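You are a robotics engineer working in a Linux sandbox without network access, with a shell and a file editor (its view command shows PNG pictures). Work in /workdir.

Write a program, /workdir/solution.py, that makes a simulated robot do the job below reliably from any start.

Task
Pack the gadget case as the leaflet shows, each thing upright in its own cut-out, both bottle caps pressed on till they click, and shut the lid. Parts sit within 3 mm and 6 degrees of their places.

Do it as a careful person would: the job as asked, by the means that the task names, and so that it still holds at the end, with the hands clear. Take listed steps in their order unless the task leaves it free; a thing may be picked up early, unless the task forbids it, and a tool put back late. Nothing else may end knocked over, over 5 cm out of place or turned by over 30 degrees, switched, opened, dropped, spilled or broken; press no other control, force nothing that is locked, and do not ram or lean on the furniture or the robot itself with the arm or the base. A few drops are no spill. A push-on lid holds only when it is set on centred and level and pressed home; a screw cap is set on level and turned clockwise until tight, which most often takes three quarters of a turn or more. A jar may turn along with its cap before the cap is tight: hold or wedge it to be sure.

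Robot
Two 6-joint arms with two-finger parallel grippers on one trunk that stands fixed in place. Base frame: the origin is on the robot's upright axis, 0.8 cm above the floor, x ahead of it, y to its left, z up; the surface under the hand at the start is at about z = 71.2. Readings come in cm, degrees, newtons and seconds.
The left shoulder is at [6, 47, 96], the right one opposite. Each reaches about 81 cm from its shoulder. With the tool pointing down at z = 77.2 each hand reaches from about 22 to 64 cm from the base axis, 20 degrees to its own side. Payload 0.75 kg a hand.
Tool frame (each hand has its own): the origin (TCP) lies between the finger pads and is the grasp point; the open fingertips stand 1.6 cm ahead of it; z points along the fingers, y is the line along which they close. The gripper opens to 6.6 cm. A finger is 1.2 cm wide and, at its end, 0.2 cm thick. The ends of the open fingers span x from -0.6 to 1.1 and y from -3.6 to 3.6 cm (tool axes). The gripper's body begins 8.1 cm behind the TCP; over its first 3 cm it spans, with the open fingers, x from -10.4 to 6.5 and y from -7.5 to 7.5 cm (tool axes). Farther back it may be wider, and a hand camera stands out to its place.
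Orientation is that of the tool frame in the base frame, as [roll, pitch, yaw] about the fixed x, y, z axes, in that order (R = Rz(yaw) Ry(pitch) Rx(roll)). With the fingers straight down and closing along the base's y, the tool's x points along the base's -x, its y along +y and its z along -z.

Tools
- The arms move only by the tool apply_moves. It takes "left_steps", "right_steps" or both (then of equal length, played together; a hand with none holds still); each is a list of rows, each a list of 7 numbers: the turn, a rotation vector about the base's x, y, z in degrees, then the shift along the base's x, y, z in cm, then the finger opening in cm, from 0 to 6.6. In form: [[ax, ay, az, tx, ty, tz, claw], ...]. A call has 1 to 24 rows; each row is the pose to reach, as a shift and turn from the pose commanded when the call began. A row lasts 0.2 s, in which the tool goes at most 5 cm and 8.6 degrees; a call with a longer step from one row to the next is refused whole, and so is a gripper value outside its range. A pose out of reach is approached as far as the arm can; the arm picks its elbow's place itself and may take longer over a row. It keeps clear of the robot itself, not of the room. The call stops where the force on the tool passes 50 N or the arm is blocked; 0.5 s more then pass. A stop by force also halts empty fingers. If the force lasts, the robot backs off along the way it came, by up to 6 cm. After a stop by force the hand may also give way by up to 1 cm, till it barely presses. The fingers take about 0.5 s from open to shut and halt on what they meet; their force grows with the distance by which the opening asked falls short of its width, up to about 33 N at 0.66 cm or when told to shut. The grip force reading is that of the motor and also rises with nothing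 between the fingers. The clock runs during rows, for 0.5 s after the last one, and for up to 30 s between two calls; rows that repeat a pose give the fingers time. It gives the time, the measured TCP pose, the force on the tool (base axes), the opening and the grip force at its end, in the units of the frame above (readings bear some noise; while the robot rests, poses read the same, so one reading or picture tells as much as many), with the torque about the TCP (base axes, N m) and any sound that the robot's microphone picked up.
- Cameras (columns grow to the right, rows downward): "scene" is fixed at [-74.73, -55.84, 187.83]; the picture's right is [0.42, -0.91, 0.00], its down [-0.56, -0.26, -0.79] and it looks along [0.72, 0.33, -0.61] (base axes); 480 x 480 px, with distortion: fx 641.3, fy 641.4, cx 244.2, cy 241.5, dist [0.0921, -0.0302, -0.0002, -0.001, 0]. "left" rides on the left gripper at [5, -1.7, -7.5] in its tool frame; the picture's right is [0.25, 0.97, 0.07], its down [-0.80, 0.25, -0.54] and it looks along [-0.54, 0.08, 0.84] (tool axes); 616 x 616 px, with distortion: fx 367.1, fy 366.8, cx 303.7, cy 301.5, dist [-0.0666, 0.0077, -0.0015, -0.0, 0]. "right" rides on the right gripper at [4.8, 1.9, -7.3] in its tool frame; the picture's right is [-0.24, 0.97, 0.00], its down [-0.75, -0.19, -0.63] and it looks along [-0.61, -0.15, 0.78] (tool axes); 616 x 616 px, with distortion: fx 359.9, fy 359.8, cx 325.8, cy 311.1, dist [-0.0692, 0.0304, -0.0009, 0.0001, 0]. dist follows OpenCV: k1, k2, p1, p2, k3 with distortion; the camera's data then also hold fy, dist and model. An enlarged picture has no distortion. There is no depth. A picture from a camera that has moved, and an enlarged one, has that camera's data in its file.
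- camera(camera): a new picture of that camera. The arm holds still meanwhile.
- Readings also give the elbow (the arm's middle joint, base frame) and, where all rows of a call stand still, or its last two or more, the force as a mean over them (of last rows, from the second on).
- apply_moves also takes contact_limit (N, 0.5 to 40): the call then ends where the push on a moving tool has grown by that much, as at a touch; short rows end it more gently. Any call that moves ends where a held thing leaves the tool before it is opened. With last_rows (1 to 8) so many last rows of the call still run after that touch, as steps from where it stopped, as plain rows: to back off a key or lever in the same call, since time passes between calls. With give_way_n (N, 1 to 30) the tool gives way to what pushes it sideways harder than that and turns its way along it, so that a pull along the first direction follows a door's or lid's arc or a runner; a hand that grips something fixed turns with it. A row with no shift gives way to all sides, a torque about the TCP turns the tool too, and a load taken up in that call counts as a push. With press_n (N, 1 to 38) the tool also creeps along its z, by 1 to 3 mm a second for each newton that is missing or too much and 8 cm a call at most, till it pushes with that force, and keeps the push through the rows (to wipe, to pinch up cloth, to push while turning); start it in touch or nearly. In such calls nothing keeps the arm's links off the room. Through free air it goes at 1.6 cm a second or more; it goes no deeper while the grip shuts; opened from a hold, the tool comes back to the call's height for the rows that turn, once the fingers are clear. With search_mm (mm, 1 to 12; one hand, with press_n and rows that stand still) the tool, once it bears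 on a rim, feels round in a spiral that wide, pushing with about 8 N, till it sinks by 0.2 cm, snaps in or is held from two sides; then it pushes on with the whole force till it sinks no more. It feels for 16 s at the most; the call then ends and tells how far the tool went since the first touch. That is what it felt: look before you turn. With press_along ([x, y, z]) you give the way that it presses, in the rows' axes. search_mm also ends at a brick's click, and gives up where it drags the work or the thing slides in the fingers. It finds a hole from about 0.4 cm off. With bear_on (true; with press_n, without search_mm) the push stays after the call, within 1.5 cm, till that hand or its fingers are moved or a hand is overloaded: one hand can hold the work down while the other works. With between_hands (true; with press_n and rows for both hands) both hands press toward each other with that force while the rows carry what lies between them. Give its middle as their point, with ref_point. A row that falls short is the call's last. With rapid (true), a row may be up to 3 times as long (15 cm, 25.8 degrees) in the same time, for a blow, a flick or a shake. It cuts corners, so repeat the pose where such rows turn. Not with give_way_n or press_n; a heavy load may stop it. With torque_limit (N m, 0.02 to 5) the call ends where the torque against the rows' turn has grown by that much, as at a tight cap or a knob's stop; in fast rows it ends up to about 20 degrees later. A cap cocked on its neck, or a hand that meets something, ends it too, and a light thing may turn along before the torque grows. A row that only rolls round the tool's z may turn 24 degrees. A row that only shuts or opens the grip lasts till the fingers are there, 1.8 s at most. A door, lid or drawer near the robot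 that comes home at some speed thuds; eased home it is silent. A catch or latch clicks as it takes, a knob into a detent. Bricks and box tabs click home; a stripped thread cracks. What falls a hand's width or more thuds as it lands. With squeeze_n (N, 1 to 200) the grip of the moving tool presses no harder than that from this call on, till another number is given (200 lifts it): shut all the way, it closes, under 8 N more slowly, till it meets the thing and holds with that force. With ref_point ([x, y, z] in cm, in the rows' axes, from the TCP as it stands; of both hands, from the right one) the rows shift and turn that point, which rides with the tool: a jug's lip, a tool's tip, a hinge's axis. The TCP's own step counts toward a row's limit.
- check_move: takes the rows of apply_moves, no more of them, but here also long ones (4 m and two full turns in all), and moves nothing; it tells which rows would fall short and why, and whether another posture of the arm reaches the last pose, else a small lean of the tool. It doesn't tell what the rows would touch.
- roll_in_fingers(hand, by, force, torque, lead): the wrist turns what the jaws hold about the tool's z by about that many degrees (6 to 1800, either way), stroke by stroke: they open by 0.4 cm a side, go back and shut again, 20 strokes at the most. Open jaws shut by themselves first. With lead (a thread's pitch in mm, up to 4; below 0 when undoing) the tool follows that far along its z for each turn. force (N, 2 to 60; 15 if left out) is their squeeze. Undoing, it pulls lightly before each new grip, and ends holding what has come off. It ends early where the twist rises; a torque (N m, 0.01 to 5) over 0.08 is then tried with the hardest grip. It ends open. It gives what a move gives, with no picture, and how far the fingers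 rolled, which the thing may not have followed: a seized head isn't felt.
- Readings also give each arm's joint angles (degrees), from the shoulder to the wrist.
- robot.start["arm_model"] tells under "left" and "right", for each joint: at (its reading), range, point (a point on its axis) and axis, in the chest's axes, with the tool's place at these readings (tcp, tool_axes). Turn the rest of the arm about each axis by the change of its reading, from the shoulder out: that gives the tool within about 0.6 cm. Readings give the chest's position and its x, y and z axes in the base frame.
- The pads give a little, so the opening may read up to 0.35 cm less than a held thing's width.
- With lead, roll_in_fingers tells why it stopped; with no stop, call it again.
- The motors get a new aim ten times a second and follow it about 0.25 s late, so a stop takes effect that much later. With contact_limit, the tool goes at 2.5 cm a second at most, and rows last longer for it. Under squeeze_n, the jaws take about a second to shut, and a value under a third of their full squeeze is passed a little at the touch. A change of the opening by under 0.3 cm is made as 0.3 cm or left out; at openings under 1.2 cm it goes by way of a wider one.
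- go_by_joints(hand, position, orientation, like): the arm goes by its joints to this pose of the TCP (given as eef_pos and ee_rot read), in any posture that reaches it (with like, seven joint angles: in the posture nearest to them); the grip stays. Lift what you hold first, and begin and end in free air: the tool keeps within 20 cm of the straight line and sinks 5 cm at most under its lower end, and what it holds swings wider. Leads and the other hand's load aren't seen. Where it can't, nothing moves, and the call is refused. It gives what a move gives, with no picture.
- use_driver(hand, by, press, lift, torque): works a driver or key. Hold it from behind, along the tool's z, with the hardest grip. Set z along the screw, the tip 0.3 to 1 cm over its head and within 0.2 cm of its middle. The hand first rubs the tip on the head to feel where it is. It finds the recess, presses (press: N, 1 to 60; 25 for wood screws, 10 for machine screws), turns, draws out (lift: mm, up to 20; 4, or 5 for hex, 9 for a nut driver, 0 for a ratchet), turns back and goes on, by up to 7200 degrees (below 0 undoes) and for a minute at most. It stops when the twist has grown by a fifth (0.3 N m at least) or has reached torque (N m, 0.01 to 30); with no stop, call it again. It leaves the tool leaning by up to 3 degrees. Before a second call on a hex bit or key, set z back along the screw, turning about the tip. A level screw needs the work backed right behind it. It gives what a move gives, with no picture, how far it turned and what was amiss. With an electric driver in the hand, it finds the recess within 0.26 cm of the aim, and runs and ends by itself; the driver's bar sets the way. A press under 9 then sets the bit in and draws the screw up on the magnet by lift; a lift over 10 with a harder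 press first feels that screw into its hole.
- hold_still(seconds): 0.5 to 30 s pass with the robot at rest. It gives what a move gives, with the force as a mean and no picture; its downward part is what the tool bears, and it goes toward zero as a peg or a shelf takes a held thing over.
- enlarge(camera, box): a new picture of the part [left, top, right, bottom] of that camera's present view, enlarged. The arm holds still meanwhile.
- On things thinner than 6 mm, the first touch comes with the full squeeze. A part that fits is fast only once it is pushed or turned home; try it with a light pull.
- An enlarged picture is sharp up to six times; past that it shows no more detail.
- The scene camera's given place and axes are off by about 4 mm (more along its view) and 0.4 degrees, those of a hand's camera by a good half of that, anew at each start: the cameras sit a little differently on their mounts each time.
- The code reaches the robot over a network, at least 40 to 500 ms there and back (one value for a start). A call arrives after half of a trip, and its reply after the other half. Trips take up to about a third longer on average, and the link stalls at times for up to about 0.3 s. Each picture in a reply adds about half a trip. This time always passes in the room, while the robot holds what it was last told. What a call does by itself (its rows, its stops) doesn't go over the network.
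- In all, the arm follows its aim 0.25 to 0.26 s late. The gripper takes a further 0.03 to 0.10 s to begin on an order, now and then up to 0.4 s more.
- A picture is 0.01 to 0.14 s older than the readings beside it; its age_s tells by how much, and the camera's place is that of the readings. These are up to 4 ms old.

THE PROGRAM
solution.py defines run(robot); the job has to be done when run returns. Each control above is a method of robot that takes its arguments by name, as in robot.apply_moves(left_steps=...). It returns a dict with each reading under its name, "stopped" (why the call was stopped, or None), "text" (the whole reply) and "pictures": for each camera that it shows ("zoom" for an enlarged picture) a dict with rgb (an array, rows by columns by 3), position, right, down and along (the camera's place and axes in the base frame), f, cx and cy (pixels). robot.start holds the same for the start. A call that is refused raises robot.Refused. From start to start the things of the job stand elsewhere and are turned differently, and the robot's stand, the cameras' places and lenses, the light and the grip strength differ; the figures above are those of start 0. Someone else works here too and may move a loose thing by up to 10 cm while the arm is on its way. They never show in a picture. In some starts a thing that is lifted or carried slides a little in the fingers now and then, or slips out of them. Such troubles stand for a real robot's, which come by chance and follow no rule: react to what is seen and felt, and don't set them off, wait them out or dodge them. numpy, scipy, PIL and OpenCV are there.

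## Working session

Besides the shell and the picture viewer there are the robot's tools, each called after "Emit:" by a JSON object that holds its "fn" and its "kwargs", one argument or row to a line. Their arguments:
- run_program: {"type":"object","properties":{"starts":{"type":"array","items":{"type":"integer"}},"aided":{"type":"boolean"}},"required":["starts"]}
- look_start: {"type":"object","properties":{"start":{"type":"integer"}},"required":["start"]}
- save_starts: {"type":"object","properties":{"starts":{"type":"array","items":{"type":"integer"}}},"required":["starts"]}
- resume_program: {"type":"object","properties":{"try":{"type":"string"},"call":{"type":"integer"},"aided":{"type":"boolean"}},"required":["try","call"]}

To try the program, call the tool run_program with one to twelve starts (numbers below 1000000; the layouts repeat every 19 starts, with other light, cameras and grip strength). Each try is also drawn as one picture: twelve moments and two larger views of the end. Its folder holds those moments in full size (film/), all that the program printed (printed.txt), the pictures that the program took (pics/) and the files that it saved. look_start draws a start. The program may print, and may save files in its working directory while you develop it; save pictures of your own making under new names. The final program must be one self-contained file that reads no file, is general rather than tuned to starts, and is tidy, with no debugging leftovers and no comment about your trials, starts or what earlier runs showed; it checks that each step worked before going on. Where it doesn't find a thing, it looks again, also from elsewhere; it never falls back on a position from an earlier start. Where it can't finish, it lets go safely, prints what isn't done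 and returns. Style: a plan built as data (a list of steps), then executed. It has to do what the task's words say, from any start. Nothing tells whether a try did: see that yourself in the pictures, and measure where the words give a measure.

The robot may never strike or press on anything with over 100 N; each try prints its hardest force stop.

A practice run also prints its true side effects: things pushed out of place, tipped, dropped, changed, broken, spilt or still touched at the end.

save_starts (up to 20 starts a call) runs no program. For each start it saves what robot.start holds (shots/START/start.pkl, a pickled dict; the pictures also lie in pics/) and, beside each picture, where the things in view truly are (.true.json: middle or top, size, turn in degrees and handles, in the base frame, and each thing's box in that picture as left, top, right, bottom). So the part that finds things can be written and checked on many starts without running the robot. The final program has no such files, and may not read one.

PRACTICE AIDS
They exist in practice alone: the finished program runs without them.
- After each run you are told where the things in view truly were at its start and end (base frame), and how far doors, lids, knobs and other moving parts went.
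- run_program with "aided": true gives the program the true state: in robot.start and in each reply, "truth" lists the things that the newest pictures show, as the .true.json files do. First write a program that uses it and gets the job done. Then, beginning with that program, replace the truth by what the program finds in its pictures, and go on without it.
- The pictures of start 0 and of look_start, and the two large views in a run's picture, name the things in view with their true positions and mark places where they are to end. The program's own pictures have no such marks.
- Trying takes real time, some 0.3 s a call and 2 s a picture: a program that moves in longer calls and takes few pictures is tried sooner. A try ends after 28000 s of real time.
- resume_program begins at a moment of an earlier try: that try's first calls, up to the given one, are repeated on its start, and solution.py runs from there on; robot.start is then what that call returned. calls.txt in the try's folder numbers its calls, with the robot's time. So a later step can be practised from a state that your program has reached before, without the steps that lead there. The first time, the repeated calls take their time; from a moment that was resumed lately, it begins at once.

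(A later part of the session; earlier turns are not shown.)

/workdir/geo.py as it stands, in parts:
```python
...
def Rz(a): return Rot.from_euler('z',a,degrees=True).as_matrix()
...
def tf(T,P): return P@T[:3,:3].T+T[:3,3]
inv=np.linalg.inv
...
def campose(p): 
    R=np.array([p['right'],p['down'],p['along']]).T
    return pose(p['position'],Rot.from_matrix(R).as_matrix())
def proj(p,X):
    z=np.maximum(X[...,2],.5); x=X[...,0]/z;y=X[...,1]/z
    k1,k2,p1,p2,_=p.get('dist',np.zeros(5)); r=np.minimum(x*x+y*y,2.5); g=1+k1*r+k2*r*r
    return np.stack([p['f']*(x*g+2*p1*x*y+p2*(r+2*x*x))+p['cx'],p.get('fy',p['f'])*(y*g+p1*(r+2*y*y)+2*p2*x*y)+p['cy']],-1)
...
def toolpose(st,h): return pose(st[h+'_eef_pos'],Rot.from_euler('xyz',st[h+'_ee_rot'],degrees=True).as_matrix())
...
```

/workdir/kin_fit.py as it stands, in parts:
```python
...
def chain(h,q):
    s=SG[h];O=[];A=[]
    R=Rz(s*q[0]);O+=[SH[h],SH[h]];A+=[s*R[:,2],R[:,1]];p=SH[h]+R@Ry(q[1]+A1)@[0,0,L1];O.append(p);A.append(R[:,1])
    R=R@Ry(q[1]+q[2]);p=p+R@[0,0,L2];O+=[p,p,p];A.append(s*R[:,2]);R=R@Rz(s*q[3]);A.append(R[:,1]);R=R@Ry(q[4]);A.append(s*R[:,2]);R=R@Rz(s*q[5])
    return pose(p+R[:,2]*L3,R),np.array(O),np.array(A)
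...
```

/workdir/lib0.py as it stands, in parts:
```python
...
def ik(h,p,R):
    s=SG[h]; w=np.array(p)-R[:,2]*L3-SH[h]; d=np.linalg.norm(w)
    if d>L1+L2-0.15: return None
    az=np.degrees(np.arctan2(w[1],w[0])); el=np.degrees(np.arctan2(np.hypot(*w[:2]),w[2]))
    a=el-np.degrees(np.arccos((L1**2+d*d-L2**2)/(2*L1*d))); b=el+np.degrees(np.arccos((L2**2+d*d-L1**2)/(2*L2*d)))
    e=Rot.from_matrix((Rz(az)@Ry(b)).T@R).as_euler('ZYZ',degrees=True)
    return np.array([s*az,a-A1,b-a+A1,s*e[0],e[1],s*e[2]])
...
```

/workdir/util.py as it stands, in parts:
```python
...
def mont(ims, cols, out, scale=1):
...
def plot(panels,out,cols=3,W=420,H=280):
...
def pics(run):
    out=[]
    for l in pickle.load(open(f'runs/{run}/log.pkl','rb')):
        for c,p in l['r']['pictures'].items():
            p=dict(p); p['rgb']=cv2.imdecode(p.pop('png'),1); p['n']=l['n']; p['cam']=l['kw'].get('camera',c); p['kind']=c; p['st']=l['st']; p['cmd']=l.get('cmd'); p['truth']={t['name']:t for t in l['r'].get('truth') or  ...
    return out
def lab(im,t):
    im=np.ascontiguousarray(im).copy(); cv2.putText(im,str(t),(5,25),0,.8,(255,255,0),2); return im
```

View /workdir/tmp/a.png

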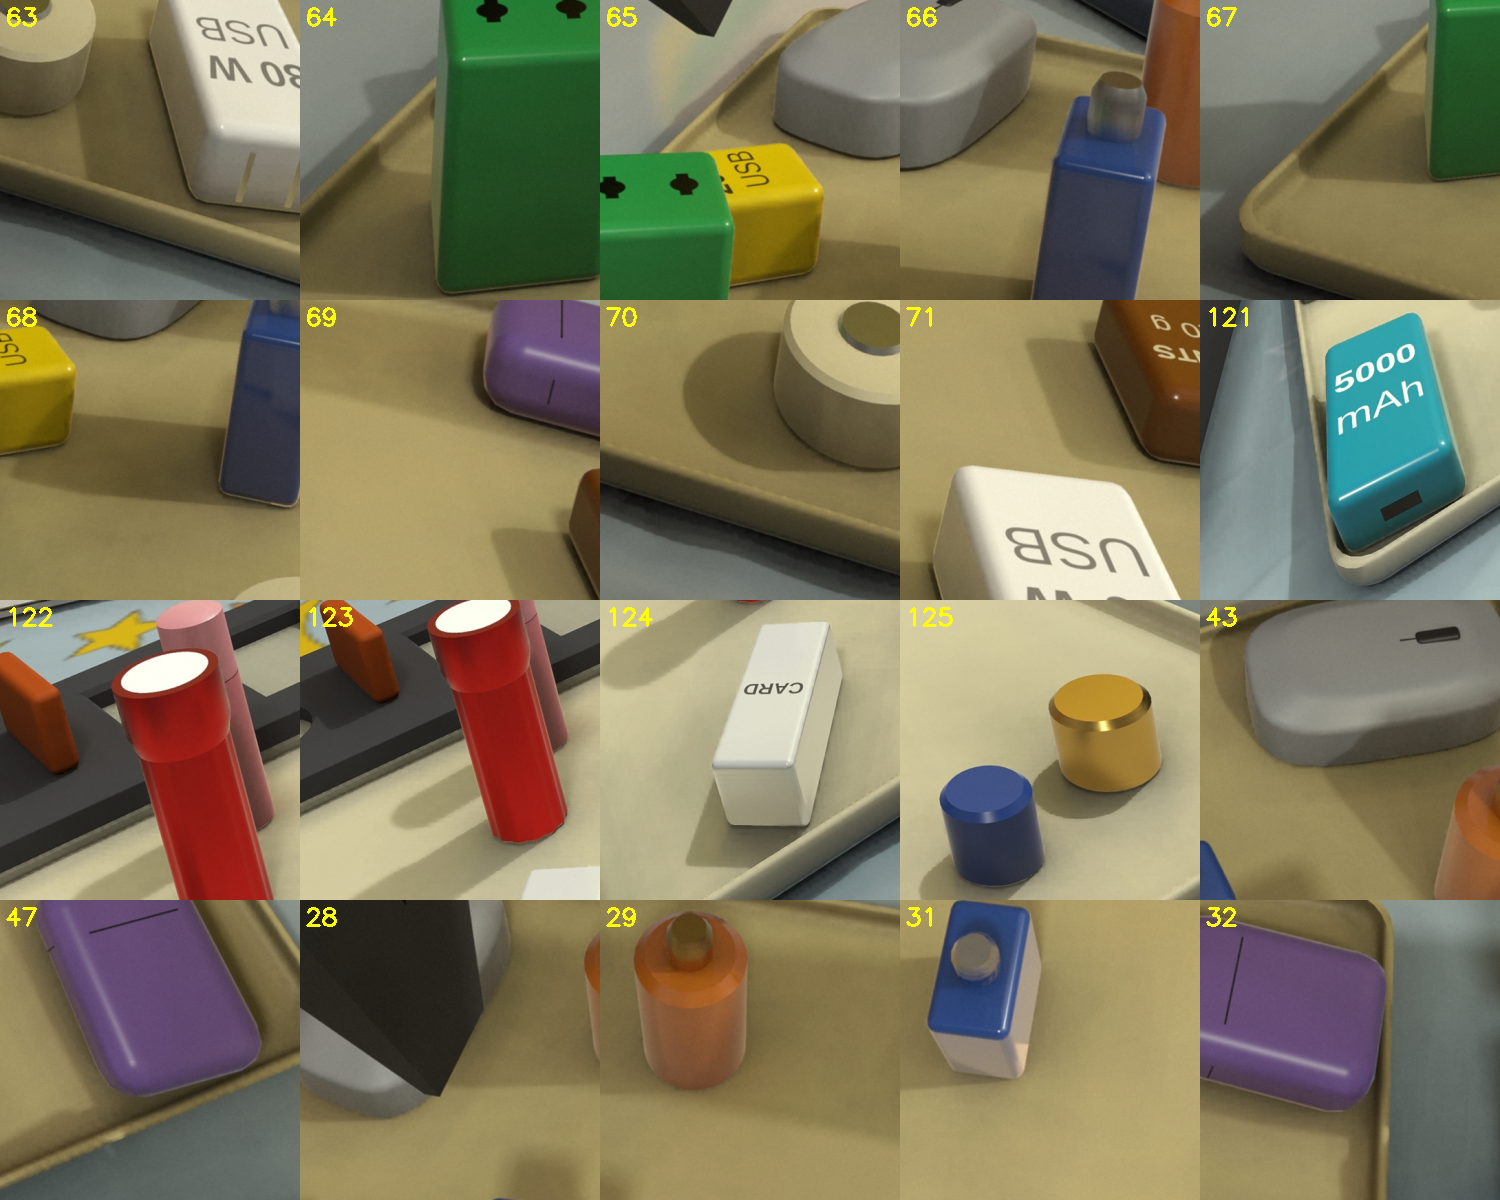

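View /workdir/tmp/b.png

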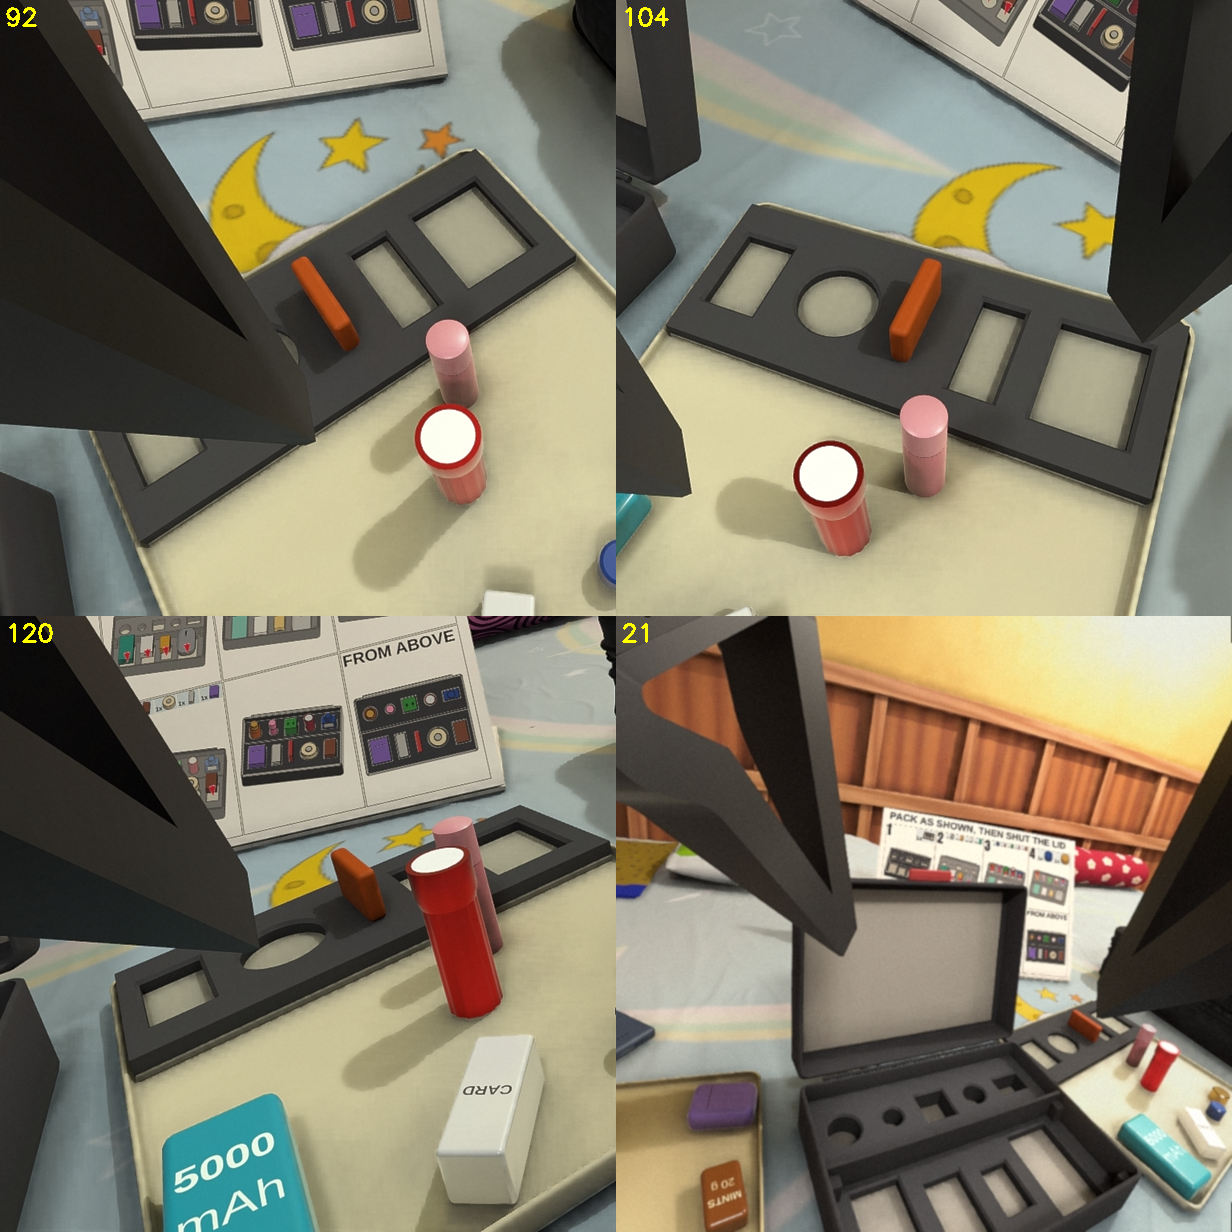

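```bash
cd /workdir && rm -f tmp/*.png && ls shots/0 shots/0/pics && python -c "
from util import *
from geo import *
ims=[]
for s in range(19):
    T={}
    for f in glob.glob(f'shots/{s}/pics/*.true.json'):
        j=json.load(open(f))
        for t in (j if isinstance(j,list) else j['things']): T[t['name']]=t
    c=T.get('gadget case');i=T.get('foam insert')
    if not c: print(s,'nocase');continue
    R=Rz(-c['yaw']-90);C=np.array(c['centre'])
    print(s,C[:2],c['yaw']+90,'sc %.2f'%(c['size'][0]/26.8),i and ((R@(i['centre']-C))[:2].round(1),(i['yaw']-c['yaw'])%360,'d %.0f'%np.hypot(i['centre'][0]-6,i['centre'][1]+47)),'dfront R %.0f L %.0f'%tuple(np.hypot(*(C+R.T@[-4.2,0,0])[:2]-[6,y]) for y in(-47,47)))
    p=pickle.load(open(f'shots/{s}/start.pkl','rb'))['pictures']['scene']
    X,Y=np.meshgrid(np.arange(90,10,-1/3),np.arange(70,-70,-1/3),indexing='ij');uv=proj(p,tf(inv(campose(p)),np.stack([X,Y,X*0+c['foot_top_z'][0]+1],-1))).astype(np.float32)
    ims.append(lab(cv2.remap(p['rgb'],uv[...,0],uv[...,1],cv2.INTER_CUBIC),s))
mont(ims[:18],3,'tmp/a.png')
"
```

```text
shots/0:
pics
start.pkl

shots/0/pics:
000_left.json
000_left.png
000_left.true.json
000_right.json
000_right.png
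000_right.true.json
000_scene.json
000_scene.png
000_scene.true.json
0 [50.7  5.5] -16.0 sc 0.96 (array([  9.3, -33.4]), 183.0, 'd 48') dfront R 67 L 57
1 [42.9  2. ] 3.0 sc 0.96 (array([ 10.3, -30.4]), 182.0, 'd 52') dfront R 59 L 56
2 [46.3  5.3] 5.0 sc 0.93 (array([ 12.7, -29.1]), 183.0, 'd 61') dfront R 63 L 55
3 [41.2 -9.6] 7.0 sc 0.94 (array([  4.5, -33.2]), 170.0, 'd 44') dfront R 48 L 65
4 [47.3  3.5] 0.0 sc 1.00 (array([  4.4, -31.9]), 176.0, 'd 49') dfront R 63 L 57
5 [46.3  1.4] -7.0 sc 0.97 (array([ 13.9, -30.7]), 187.0, 'd 53') dfront R 61 L 58
6 [50.   2.8] -8.0 sc 0.94 (array([ 16.4, -29.5]), 189.0, 'd 59') dfront R 64 L 59
7 [45.8  6.9] -15.0 sc 0.97 (array([ 13.3, -29.9]), 187.0, 'd 50') dfront R 66 L 53
8 [51.8 -7.1] 1.0 sc 0.94 (array([  8.7, -30.8]), 193.0, 'd 56') dfront R 58 L 68
9 [46.5  5.9] 13.0 sc 1.00 (array([ 10.9, -29.4]), 188.0, 'd 64') dfront R 63 L 56
10 [46.1 -8.2] -4.0 sc 0.93 (array([ 15. , -29.1]), 9.0, 'd 54') dfront R 53 L 66
11 [48.6  9.9] 11.0 sc 0.94 (array([  7.8, -30.1]), 179.0, 'd 63') dfront R 68 L 54
12 [48.8 -1.5] 0.0 sc 0.96 (array([  5.8, -30.3]), 168.0, 'd 51') dfront R 60 L 62
13 [47.1  0. ] -4.0 sc 0.99 (array([  5.4, -32. ]), 177.0, 'd 47') dfront R 60 L 60
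14 [42.8  0.6] 12.0 sc 0.95 (array([  3.6, -30.9]), 171.0, 'd 50') dfront R 57 L 57
15 [47.8  0.9] -5.0 sc 0.97 (array([  4.6, -32.9]), 180.0, 'd 46') dfront R 61 L 59
16 [44.8  5.4] 5.0 sc 0.99 (array([ 10.2, -29.2]), 183.0, 'd 57') dfront R 62 L 54
17 [45.8  4.1] 2.0 sc 0.94 (array([ 11.1, -29.6]), 183.0, 'd 56') dfront R 62 L 56
18 [46.4 12.2] 28.0 sc 0.94 (array([  2.6, -28.6]), 190.0, 'd 66') dfront R 68 L 52
```

View /workdir/tmp/a.png

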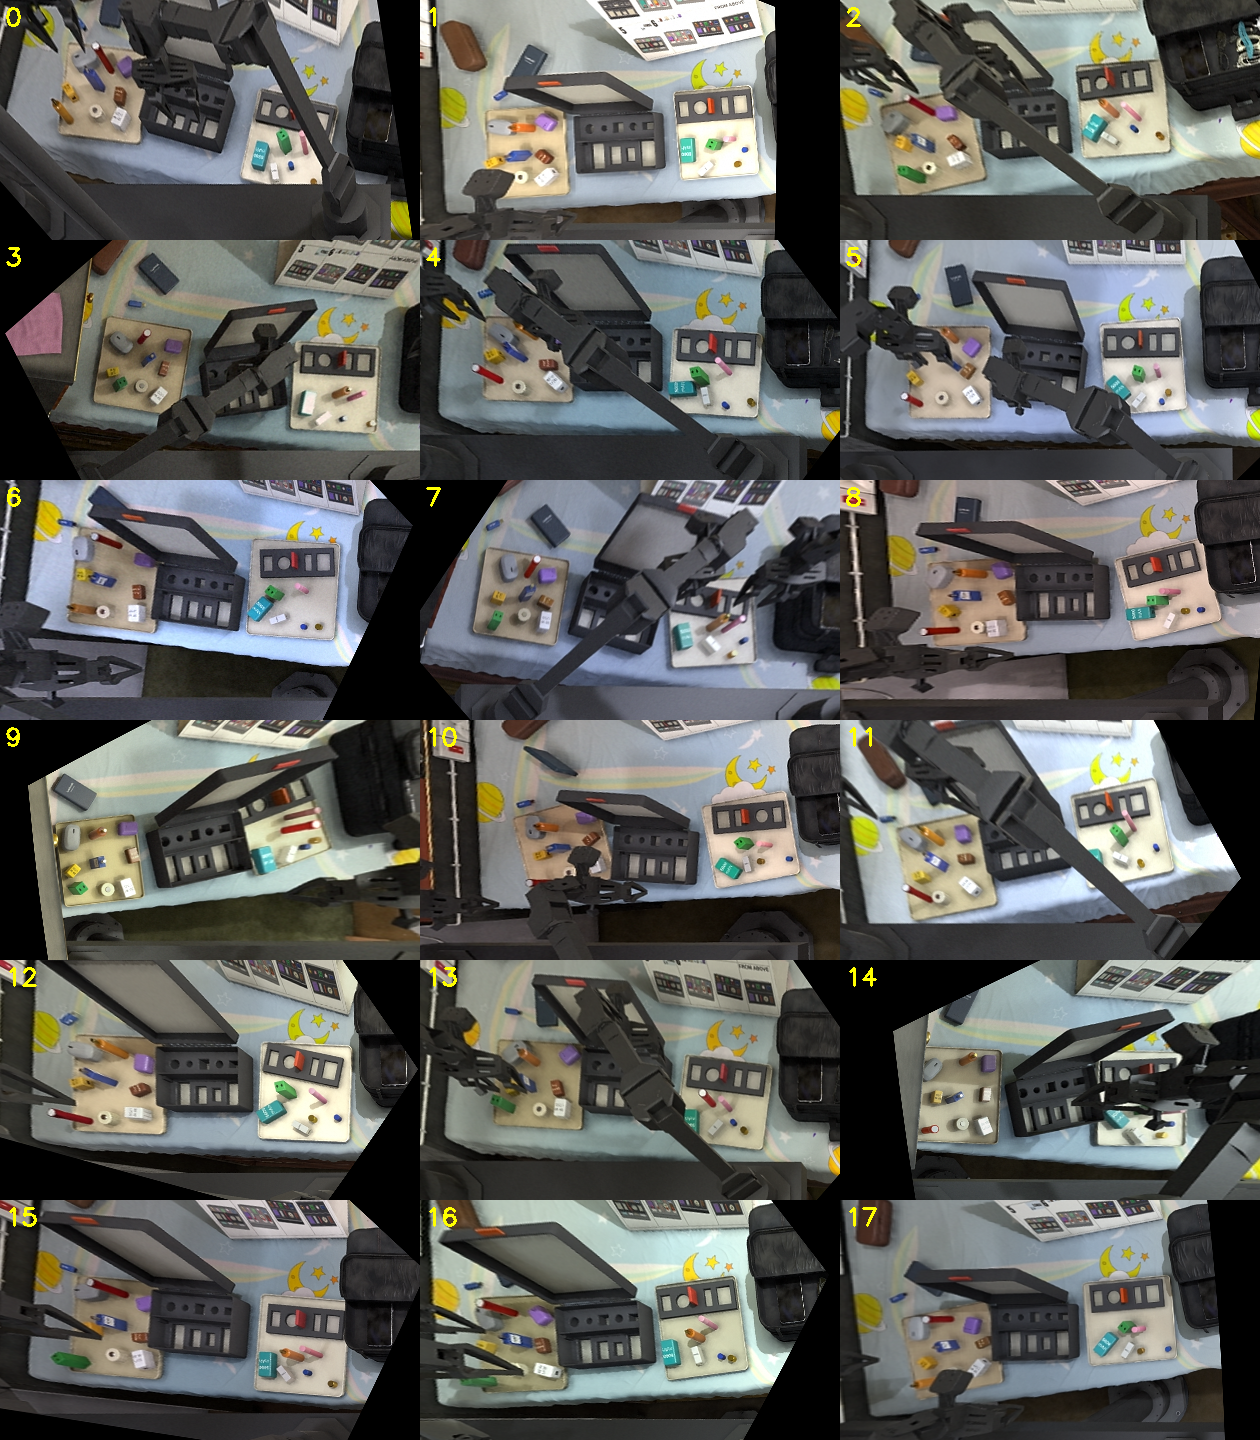

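```bash
cd /workdir && rm -f tmp/*.png && python -c "
from util import *
from geo import *
D={p['n']:p for p in pics('007_start9')};E={p['n']:p for p in pics('006_start1')}
g=lambda p:(255*(p['rgb']/255.)**.55).astype(np.uint8)
mont([g(D[36])[150:],g(D[99])[150:],g(D[101])[150:],g(E[77])[75:541],g(E[79])[75:541],g(E[81])[75:541]],2,'tmp/a.png',.9)
for s in range(0,20,2):
    st=pickle.load(open(f'shots/{s}/start.pkl','rb'))
    for h in ('left','right'):
        p=st['pictures'][h];M=inv(toolpose(st,h))@campose(p);print(M[:3,3].round(1),M[:3,2].round(2),round(p['f']),st[h+'_grip_width'],end='   ')
    print()
"
```

```text
[ 5.  -1.8 -7.5] [-0.54  0.08  0.84] 367 6.6   [ 4.9  2.  -7.3] [-0.61 -0.15  0.78] 360 6.6   
[ 5.  -1.9 -7.2] [-0.6  0.1  0.8] 397 6.6   [ 4.6  1.4 -7.2] [-0.58 -0.12  0.8 ] 366 6.6   
[ 5.5 -1.6 -7.2] [-0.58  0.19  0.79] 368 6.6   [ 4.7  0.8 -7. ] [-0.58 -0.14  0.8 ] 329 6.6   
[ 5.5 -1.9 -7.5] [-0.65  0.11  0.75] 371 6.6   [ 5.2  2.  -7.3] [-0.57 -0.13  0.81] 354 6.6   
[ 5.5 -2.1 -7.5] [-0.54  0.08  0.84] 377 6.6   [ 4.8  1.4 -7.4] [-0.5  -0.16  0.85] 390 6.6   
[ 5.1 -1.5 -7.4] [-0.54  0.14  0.83] 328 6.6   [ 5.6  1.8 -7.5] [-0.54 -0.21  0.82] 336 6.6   
[ 5.  -1.1 -7.2] [-0.6   0.12  0.79] 375 6.6   [ 4.9  1.4 -7.4] [-0.57 -0.19  0.8 ] 329 6.6   
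[ 4.4 -1.3 -6.9] [-0.63  0.15  0.76] 377 6.6   [ 5.3  1.6 -7.3] [-0.6  -0.21  0.77] 340 6.6   
[ 4.7 -1.2 -7. ] [-0.62  0.2   0.76] 410 6.59   [ 4.7  1.4 -7. ] [-0.63 -0.19  0.75] 389 6.59   
[ 5.3 -1.4 -7.3] [-0.56  0.14  0.82] 364 6.59   [ 4.8  1.9 -7.2] [-0.53 -0.2   0.82] 387 6.59   
```

View /workdir/tmp/a.png

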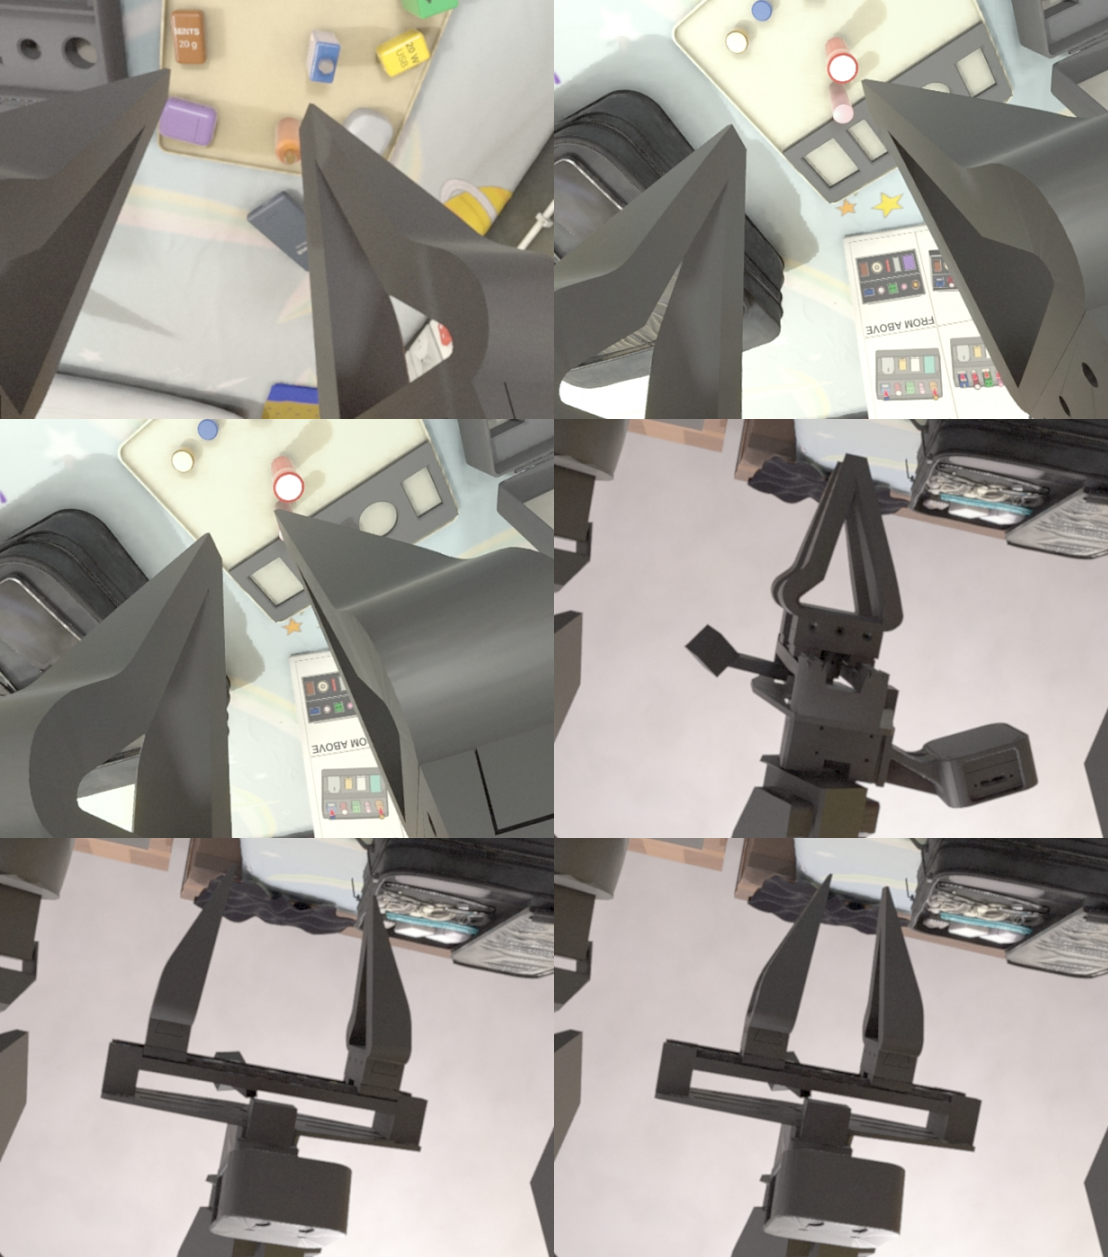

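```bash
cd /workdir && cat > an3.py <<'E'
from kin_fit import *
X=[];Y=[]
for run in ('006_start1','007_start9','008_start0','008_start4'):
  for l in pickle.load(open(f'runs/{run}/log.pkl','rb')):
    if l['call']!='apply_moves' or l['r']['stopped'] or 'out of reach' in l['r']['text']: continue
    h='left' if 'left_steps' in l['kw'] else 'right';st=l['st'];Tt=toolpose(st,h)
    q=lib0.ik(h,Tt[:3,3],Tt[:3,:3]);qc=lib0.ik(h,*l['cmd'][h])
    if q is None or qc is None or abs(q-qc).max()>5: continue
    T,O,A=chain(h,q);J=np.c_[np.cross(A,T[:3,3]-O)/100,A]
    w=J@np.r_[st[h+'_wrist_force'],st[h+'_torque']]
    ms=[(O[2],1),(O[3],2),(T[:3,3],5),(tf(T,np.array([-10,0,-20.])),5)]
    g=np.array([[9.81*np.cross(c-O[j],[0,0,-1])@A[j]/100*(j<=k) for c,k in ms] for j in range(6)])
    X.append(np.c_[np.diag(q-qc),-g]);Y.append(w)
X=np.array(X);Y=np.array(Y);print(X.shape)
for j in range(6):
    c=[j,6,7,8,9];x=np.linalg.lstsq(X[:,j,c],Y[:,j],rcond=1e-6)[0];print(j,x,'rms',(Y[:,j]-X[:,j,c]@x).std(),Y[:,j].std(),Y[:,j].mean())
E
python an3.py
```

```text
(555, 6, 10)
0 [0.59 0.   0.   0.   0.  ] rms 0.43257612866949446 0.459900596796579 -0.02095864864864863
1 [ 0.404  0.083  0.385 -0.41   0.026] rms 0.8609481888434919 0.9291341166954639 0.3773331444421777
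2 [ 2.849  0.     0.741  0.025 -0.222] rms 1.2092153576559883 1.8852671801643706 0.17430105330634338
3 [ 0.113 -0.     0.    -0.021  0.015] rms 0.15743039780902196 0.15961824330200355 0.009107159742041043
4 [-0.102 -0.     0.    -0.279 -0.039] rms 1.3360926487298053 1.3401967275417135 0.026958639947576253
5 [ 0.163  0.     0.    -0.     0.065] rms 0.048841282302910224 0.07338585862119675 -0.0021968639310174882
```

```bash
cd /workdir && cat >> an3.py <<'E'
D=[]
for run in ('008_start0',):
  for l in pickle.load(open(f'runs/{run}/log.pkl','rb')):
    if l['call']!='apply_moves' or l['r']['stopped'] or 'out of reach' in l['r']['text']: continue
    h='left' if 'left_steps' in l['kw'] else 'right';st=l['st'];Tt=toolpose(st,h)
    q=lib0.ik(h,Tt[:3,3],Tt[:3,:3]);qc=lib0.ik(h,*l['cmd'][h])
    if q is None or qc is None or abs(q-qc).max()>5 or h=='right': continue
    T,O,A=chain(h,q);J=np.c_[np.cross(A,T[:3,3]-O)/100,A]
    D.append([q-qc,J@np.r_[st[h+'_wrist_force'],st[h+'_torque']],J[:,:3]@st[h+'_wrist_force']])
D=np.array(D)
plot([(f'j{j} k{k}',[(D[:,0,j],D[:,k,j],0)]) for k in(1,2) for j in range(6)],'tmp/a.png',4,300,200)
E
rm tmp/*.png; python an3.py >/dev/null
```

```text
(no output)
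```

View /workdir/tmp/a.png

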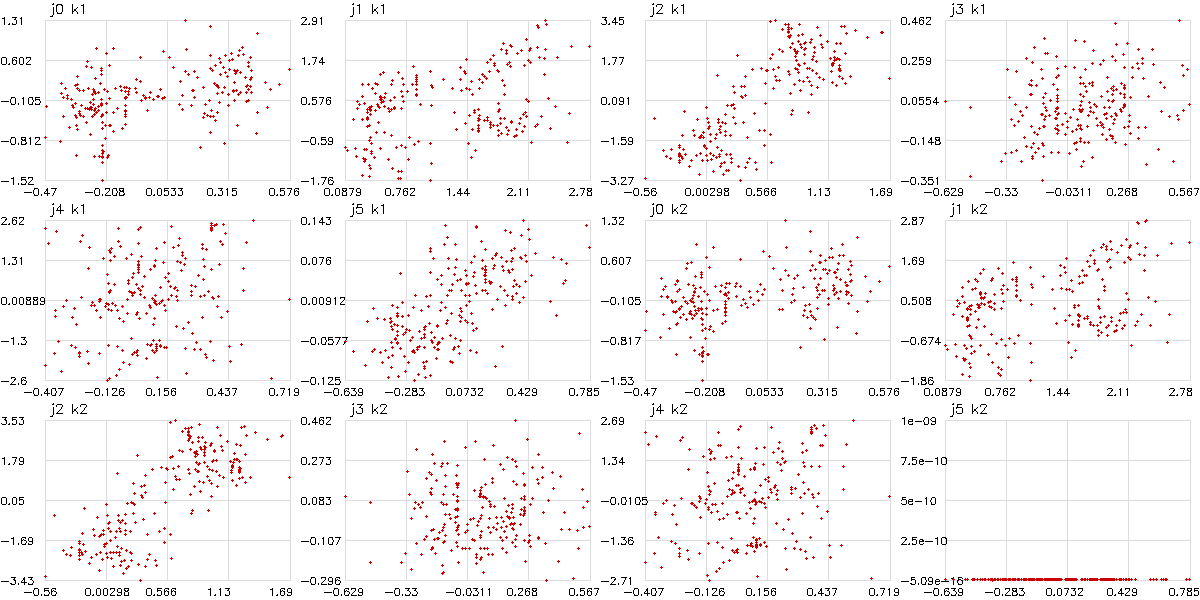

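```bash
cd /workdir && python - <<'E'
s=open('an3.py').read().split('X=np.array(X)')[0].replace("X.append(np.c_[np.diag(q-qc),-g]);Y.append(w)","X.append((J[:,:3],np.c_[np.diag(q-qc),-g]));Y.append(st[h+'_wrist_force'])")
exec(s)
y=np.concatenate(Y)
for lam in (0,1e-4,1e-3,3e-3,1e-2):
    A=np.concatenate([inv(J.T@J+lam*np.eye(3))@J.T@f for J,f in X]);x=np.linalg.lstsq(A,y,rcond=1e-8)[0];print(lam,x,(y-A@x).reshape(-1,3).std(0),y.reshape(-1,3).std(0))
E
```

```text
0 [ 0.669  2.169  4.254 -0.038  4.425 -0.    -0.846  0.446  0.479 -0.141] [2.841 1.657 1.938] [6.332 2.988 1.851]
0.0001 [ 0.669  2.171  4.26  -0.032  4.431 -0.    -0.848  0.447  0.48  -0.141] [2.842 1.658 1.938] [6.332 2.988 1.851]
0.001 [ 0.673  2.192  4.32   0.011  4.489 -0.    -0.866  0.45   0.49  -0.143] [2.853 1.661 1.931] [6.332 2.988 1.851]
0.003 [ 0.68   2.239  4.45   0.098  4.616  0.    -0.904  0.458  0.512 -0.147] [2.878 1.668 1.916] [6.332 2.988 1.851]
0.01 [ 0.707  2.396  4.891  0.338  5.044 -0.    -1.032  0.479  0.591 -0.159] [2.962 1.691 1.868] [6.332 2.988 1.851]
```

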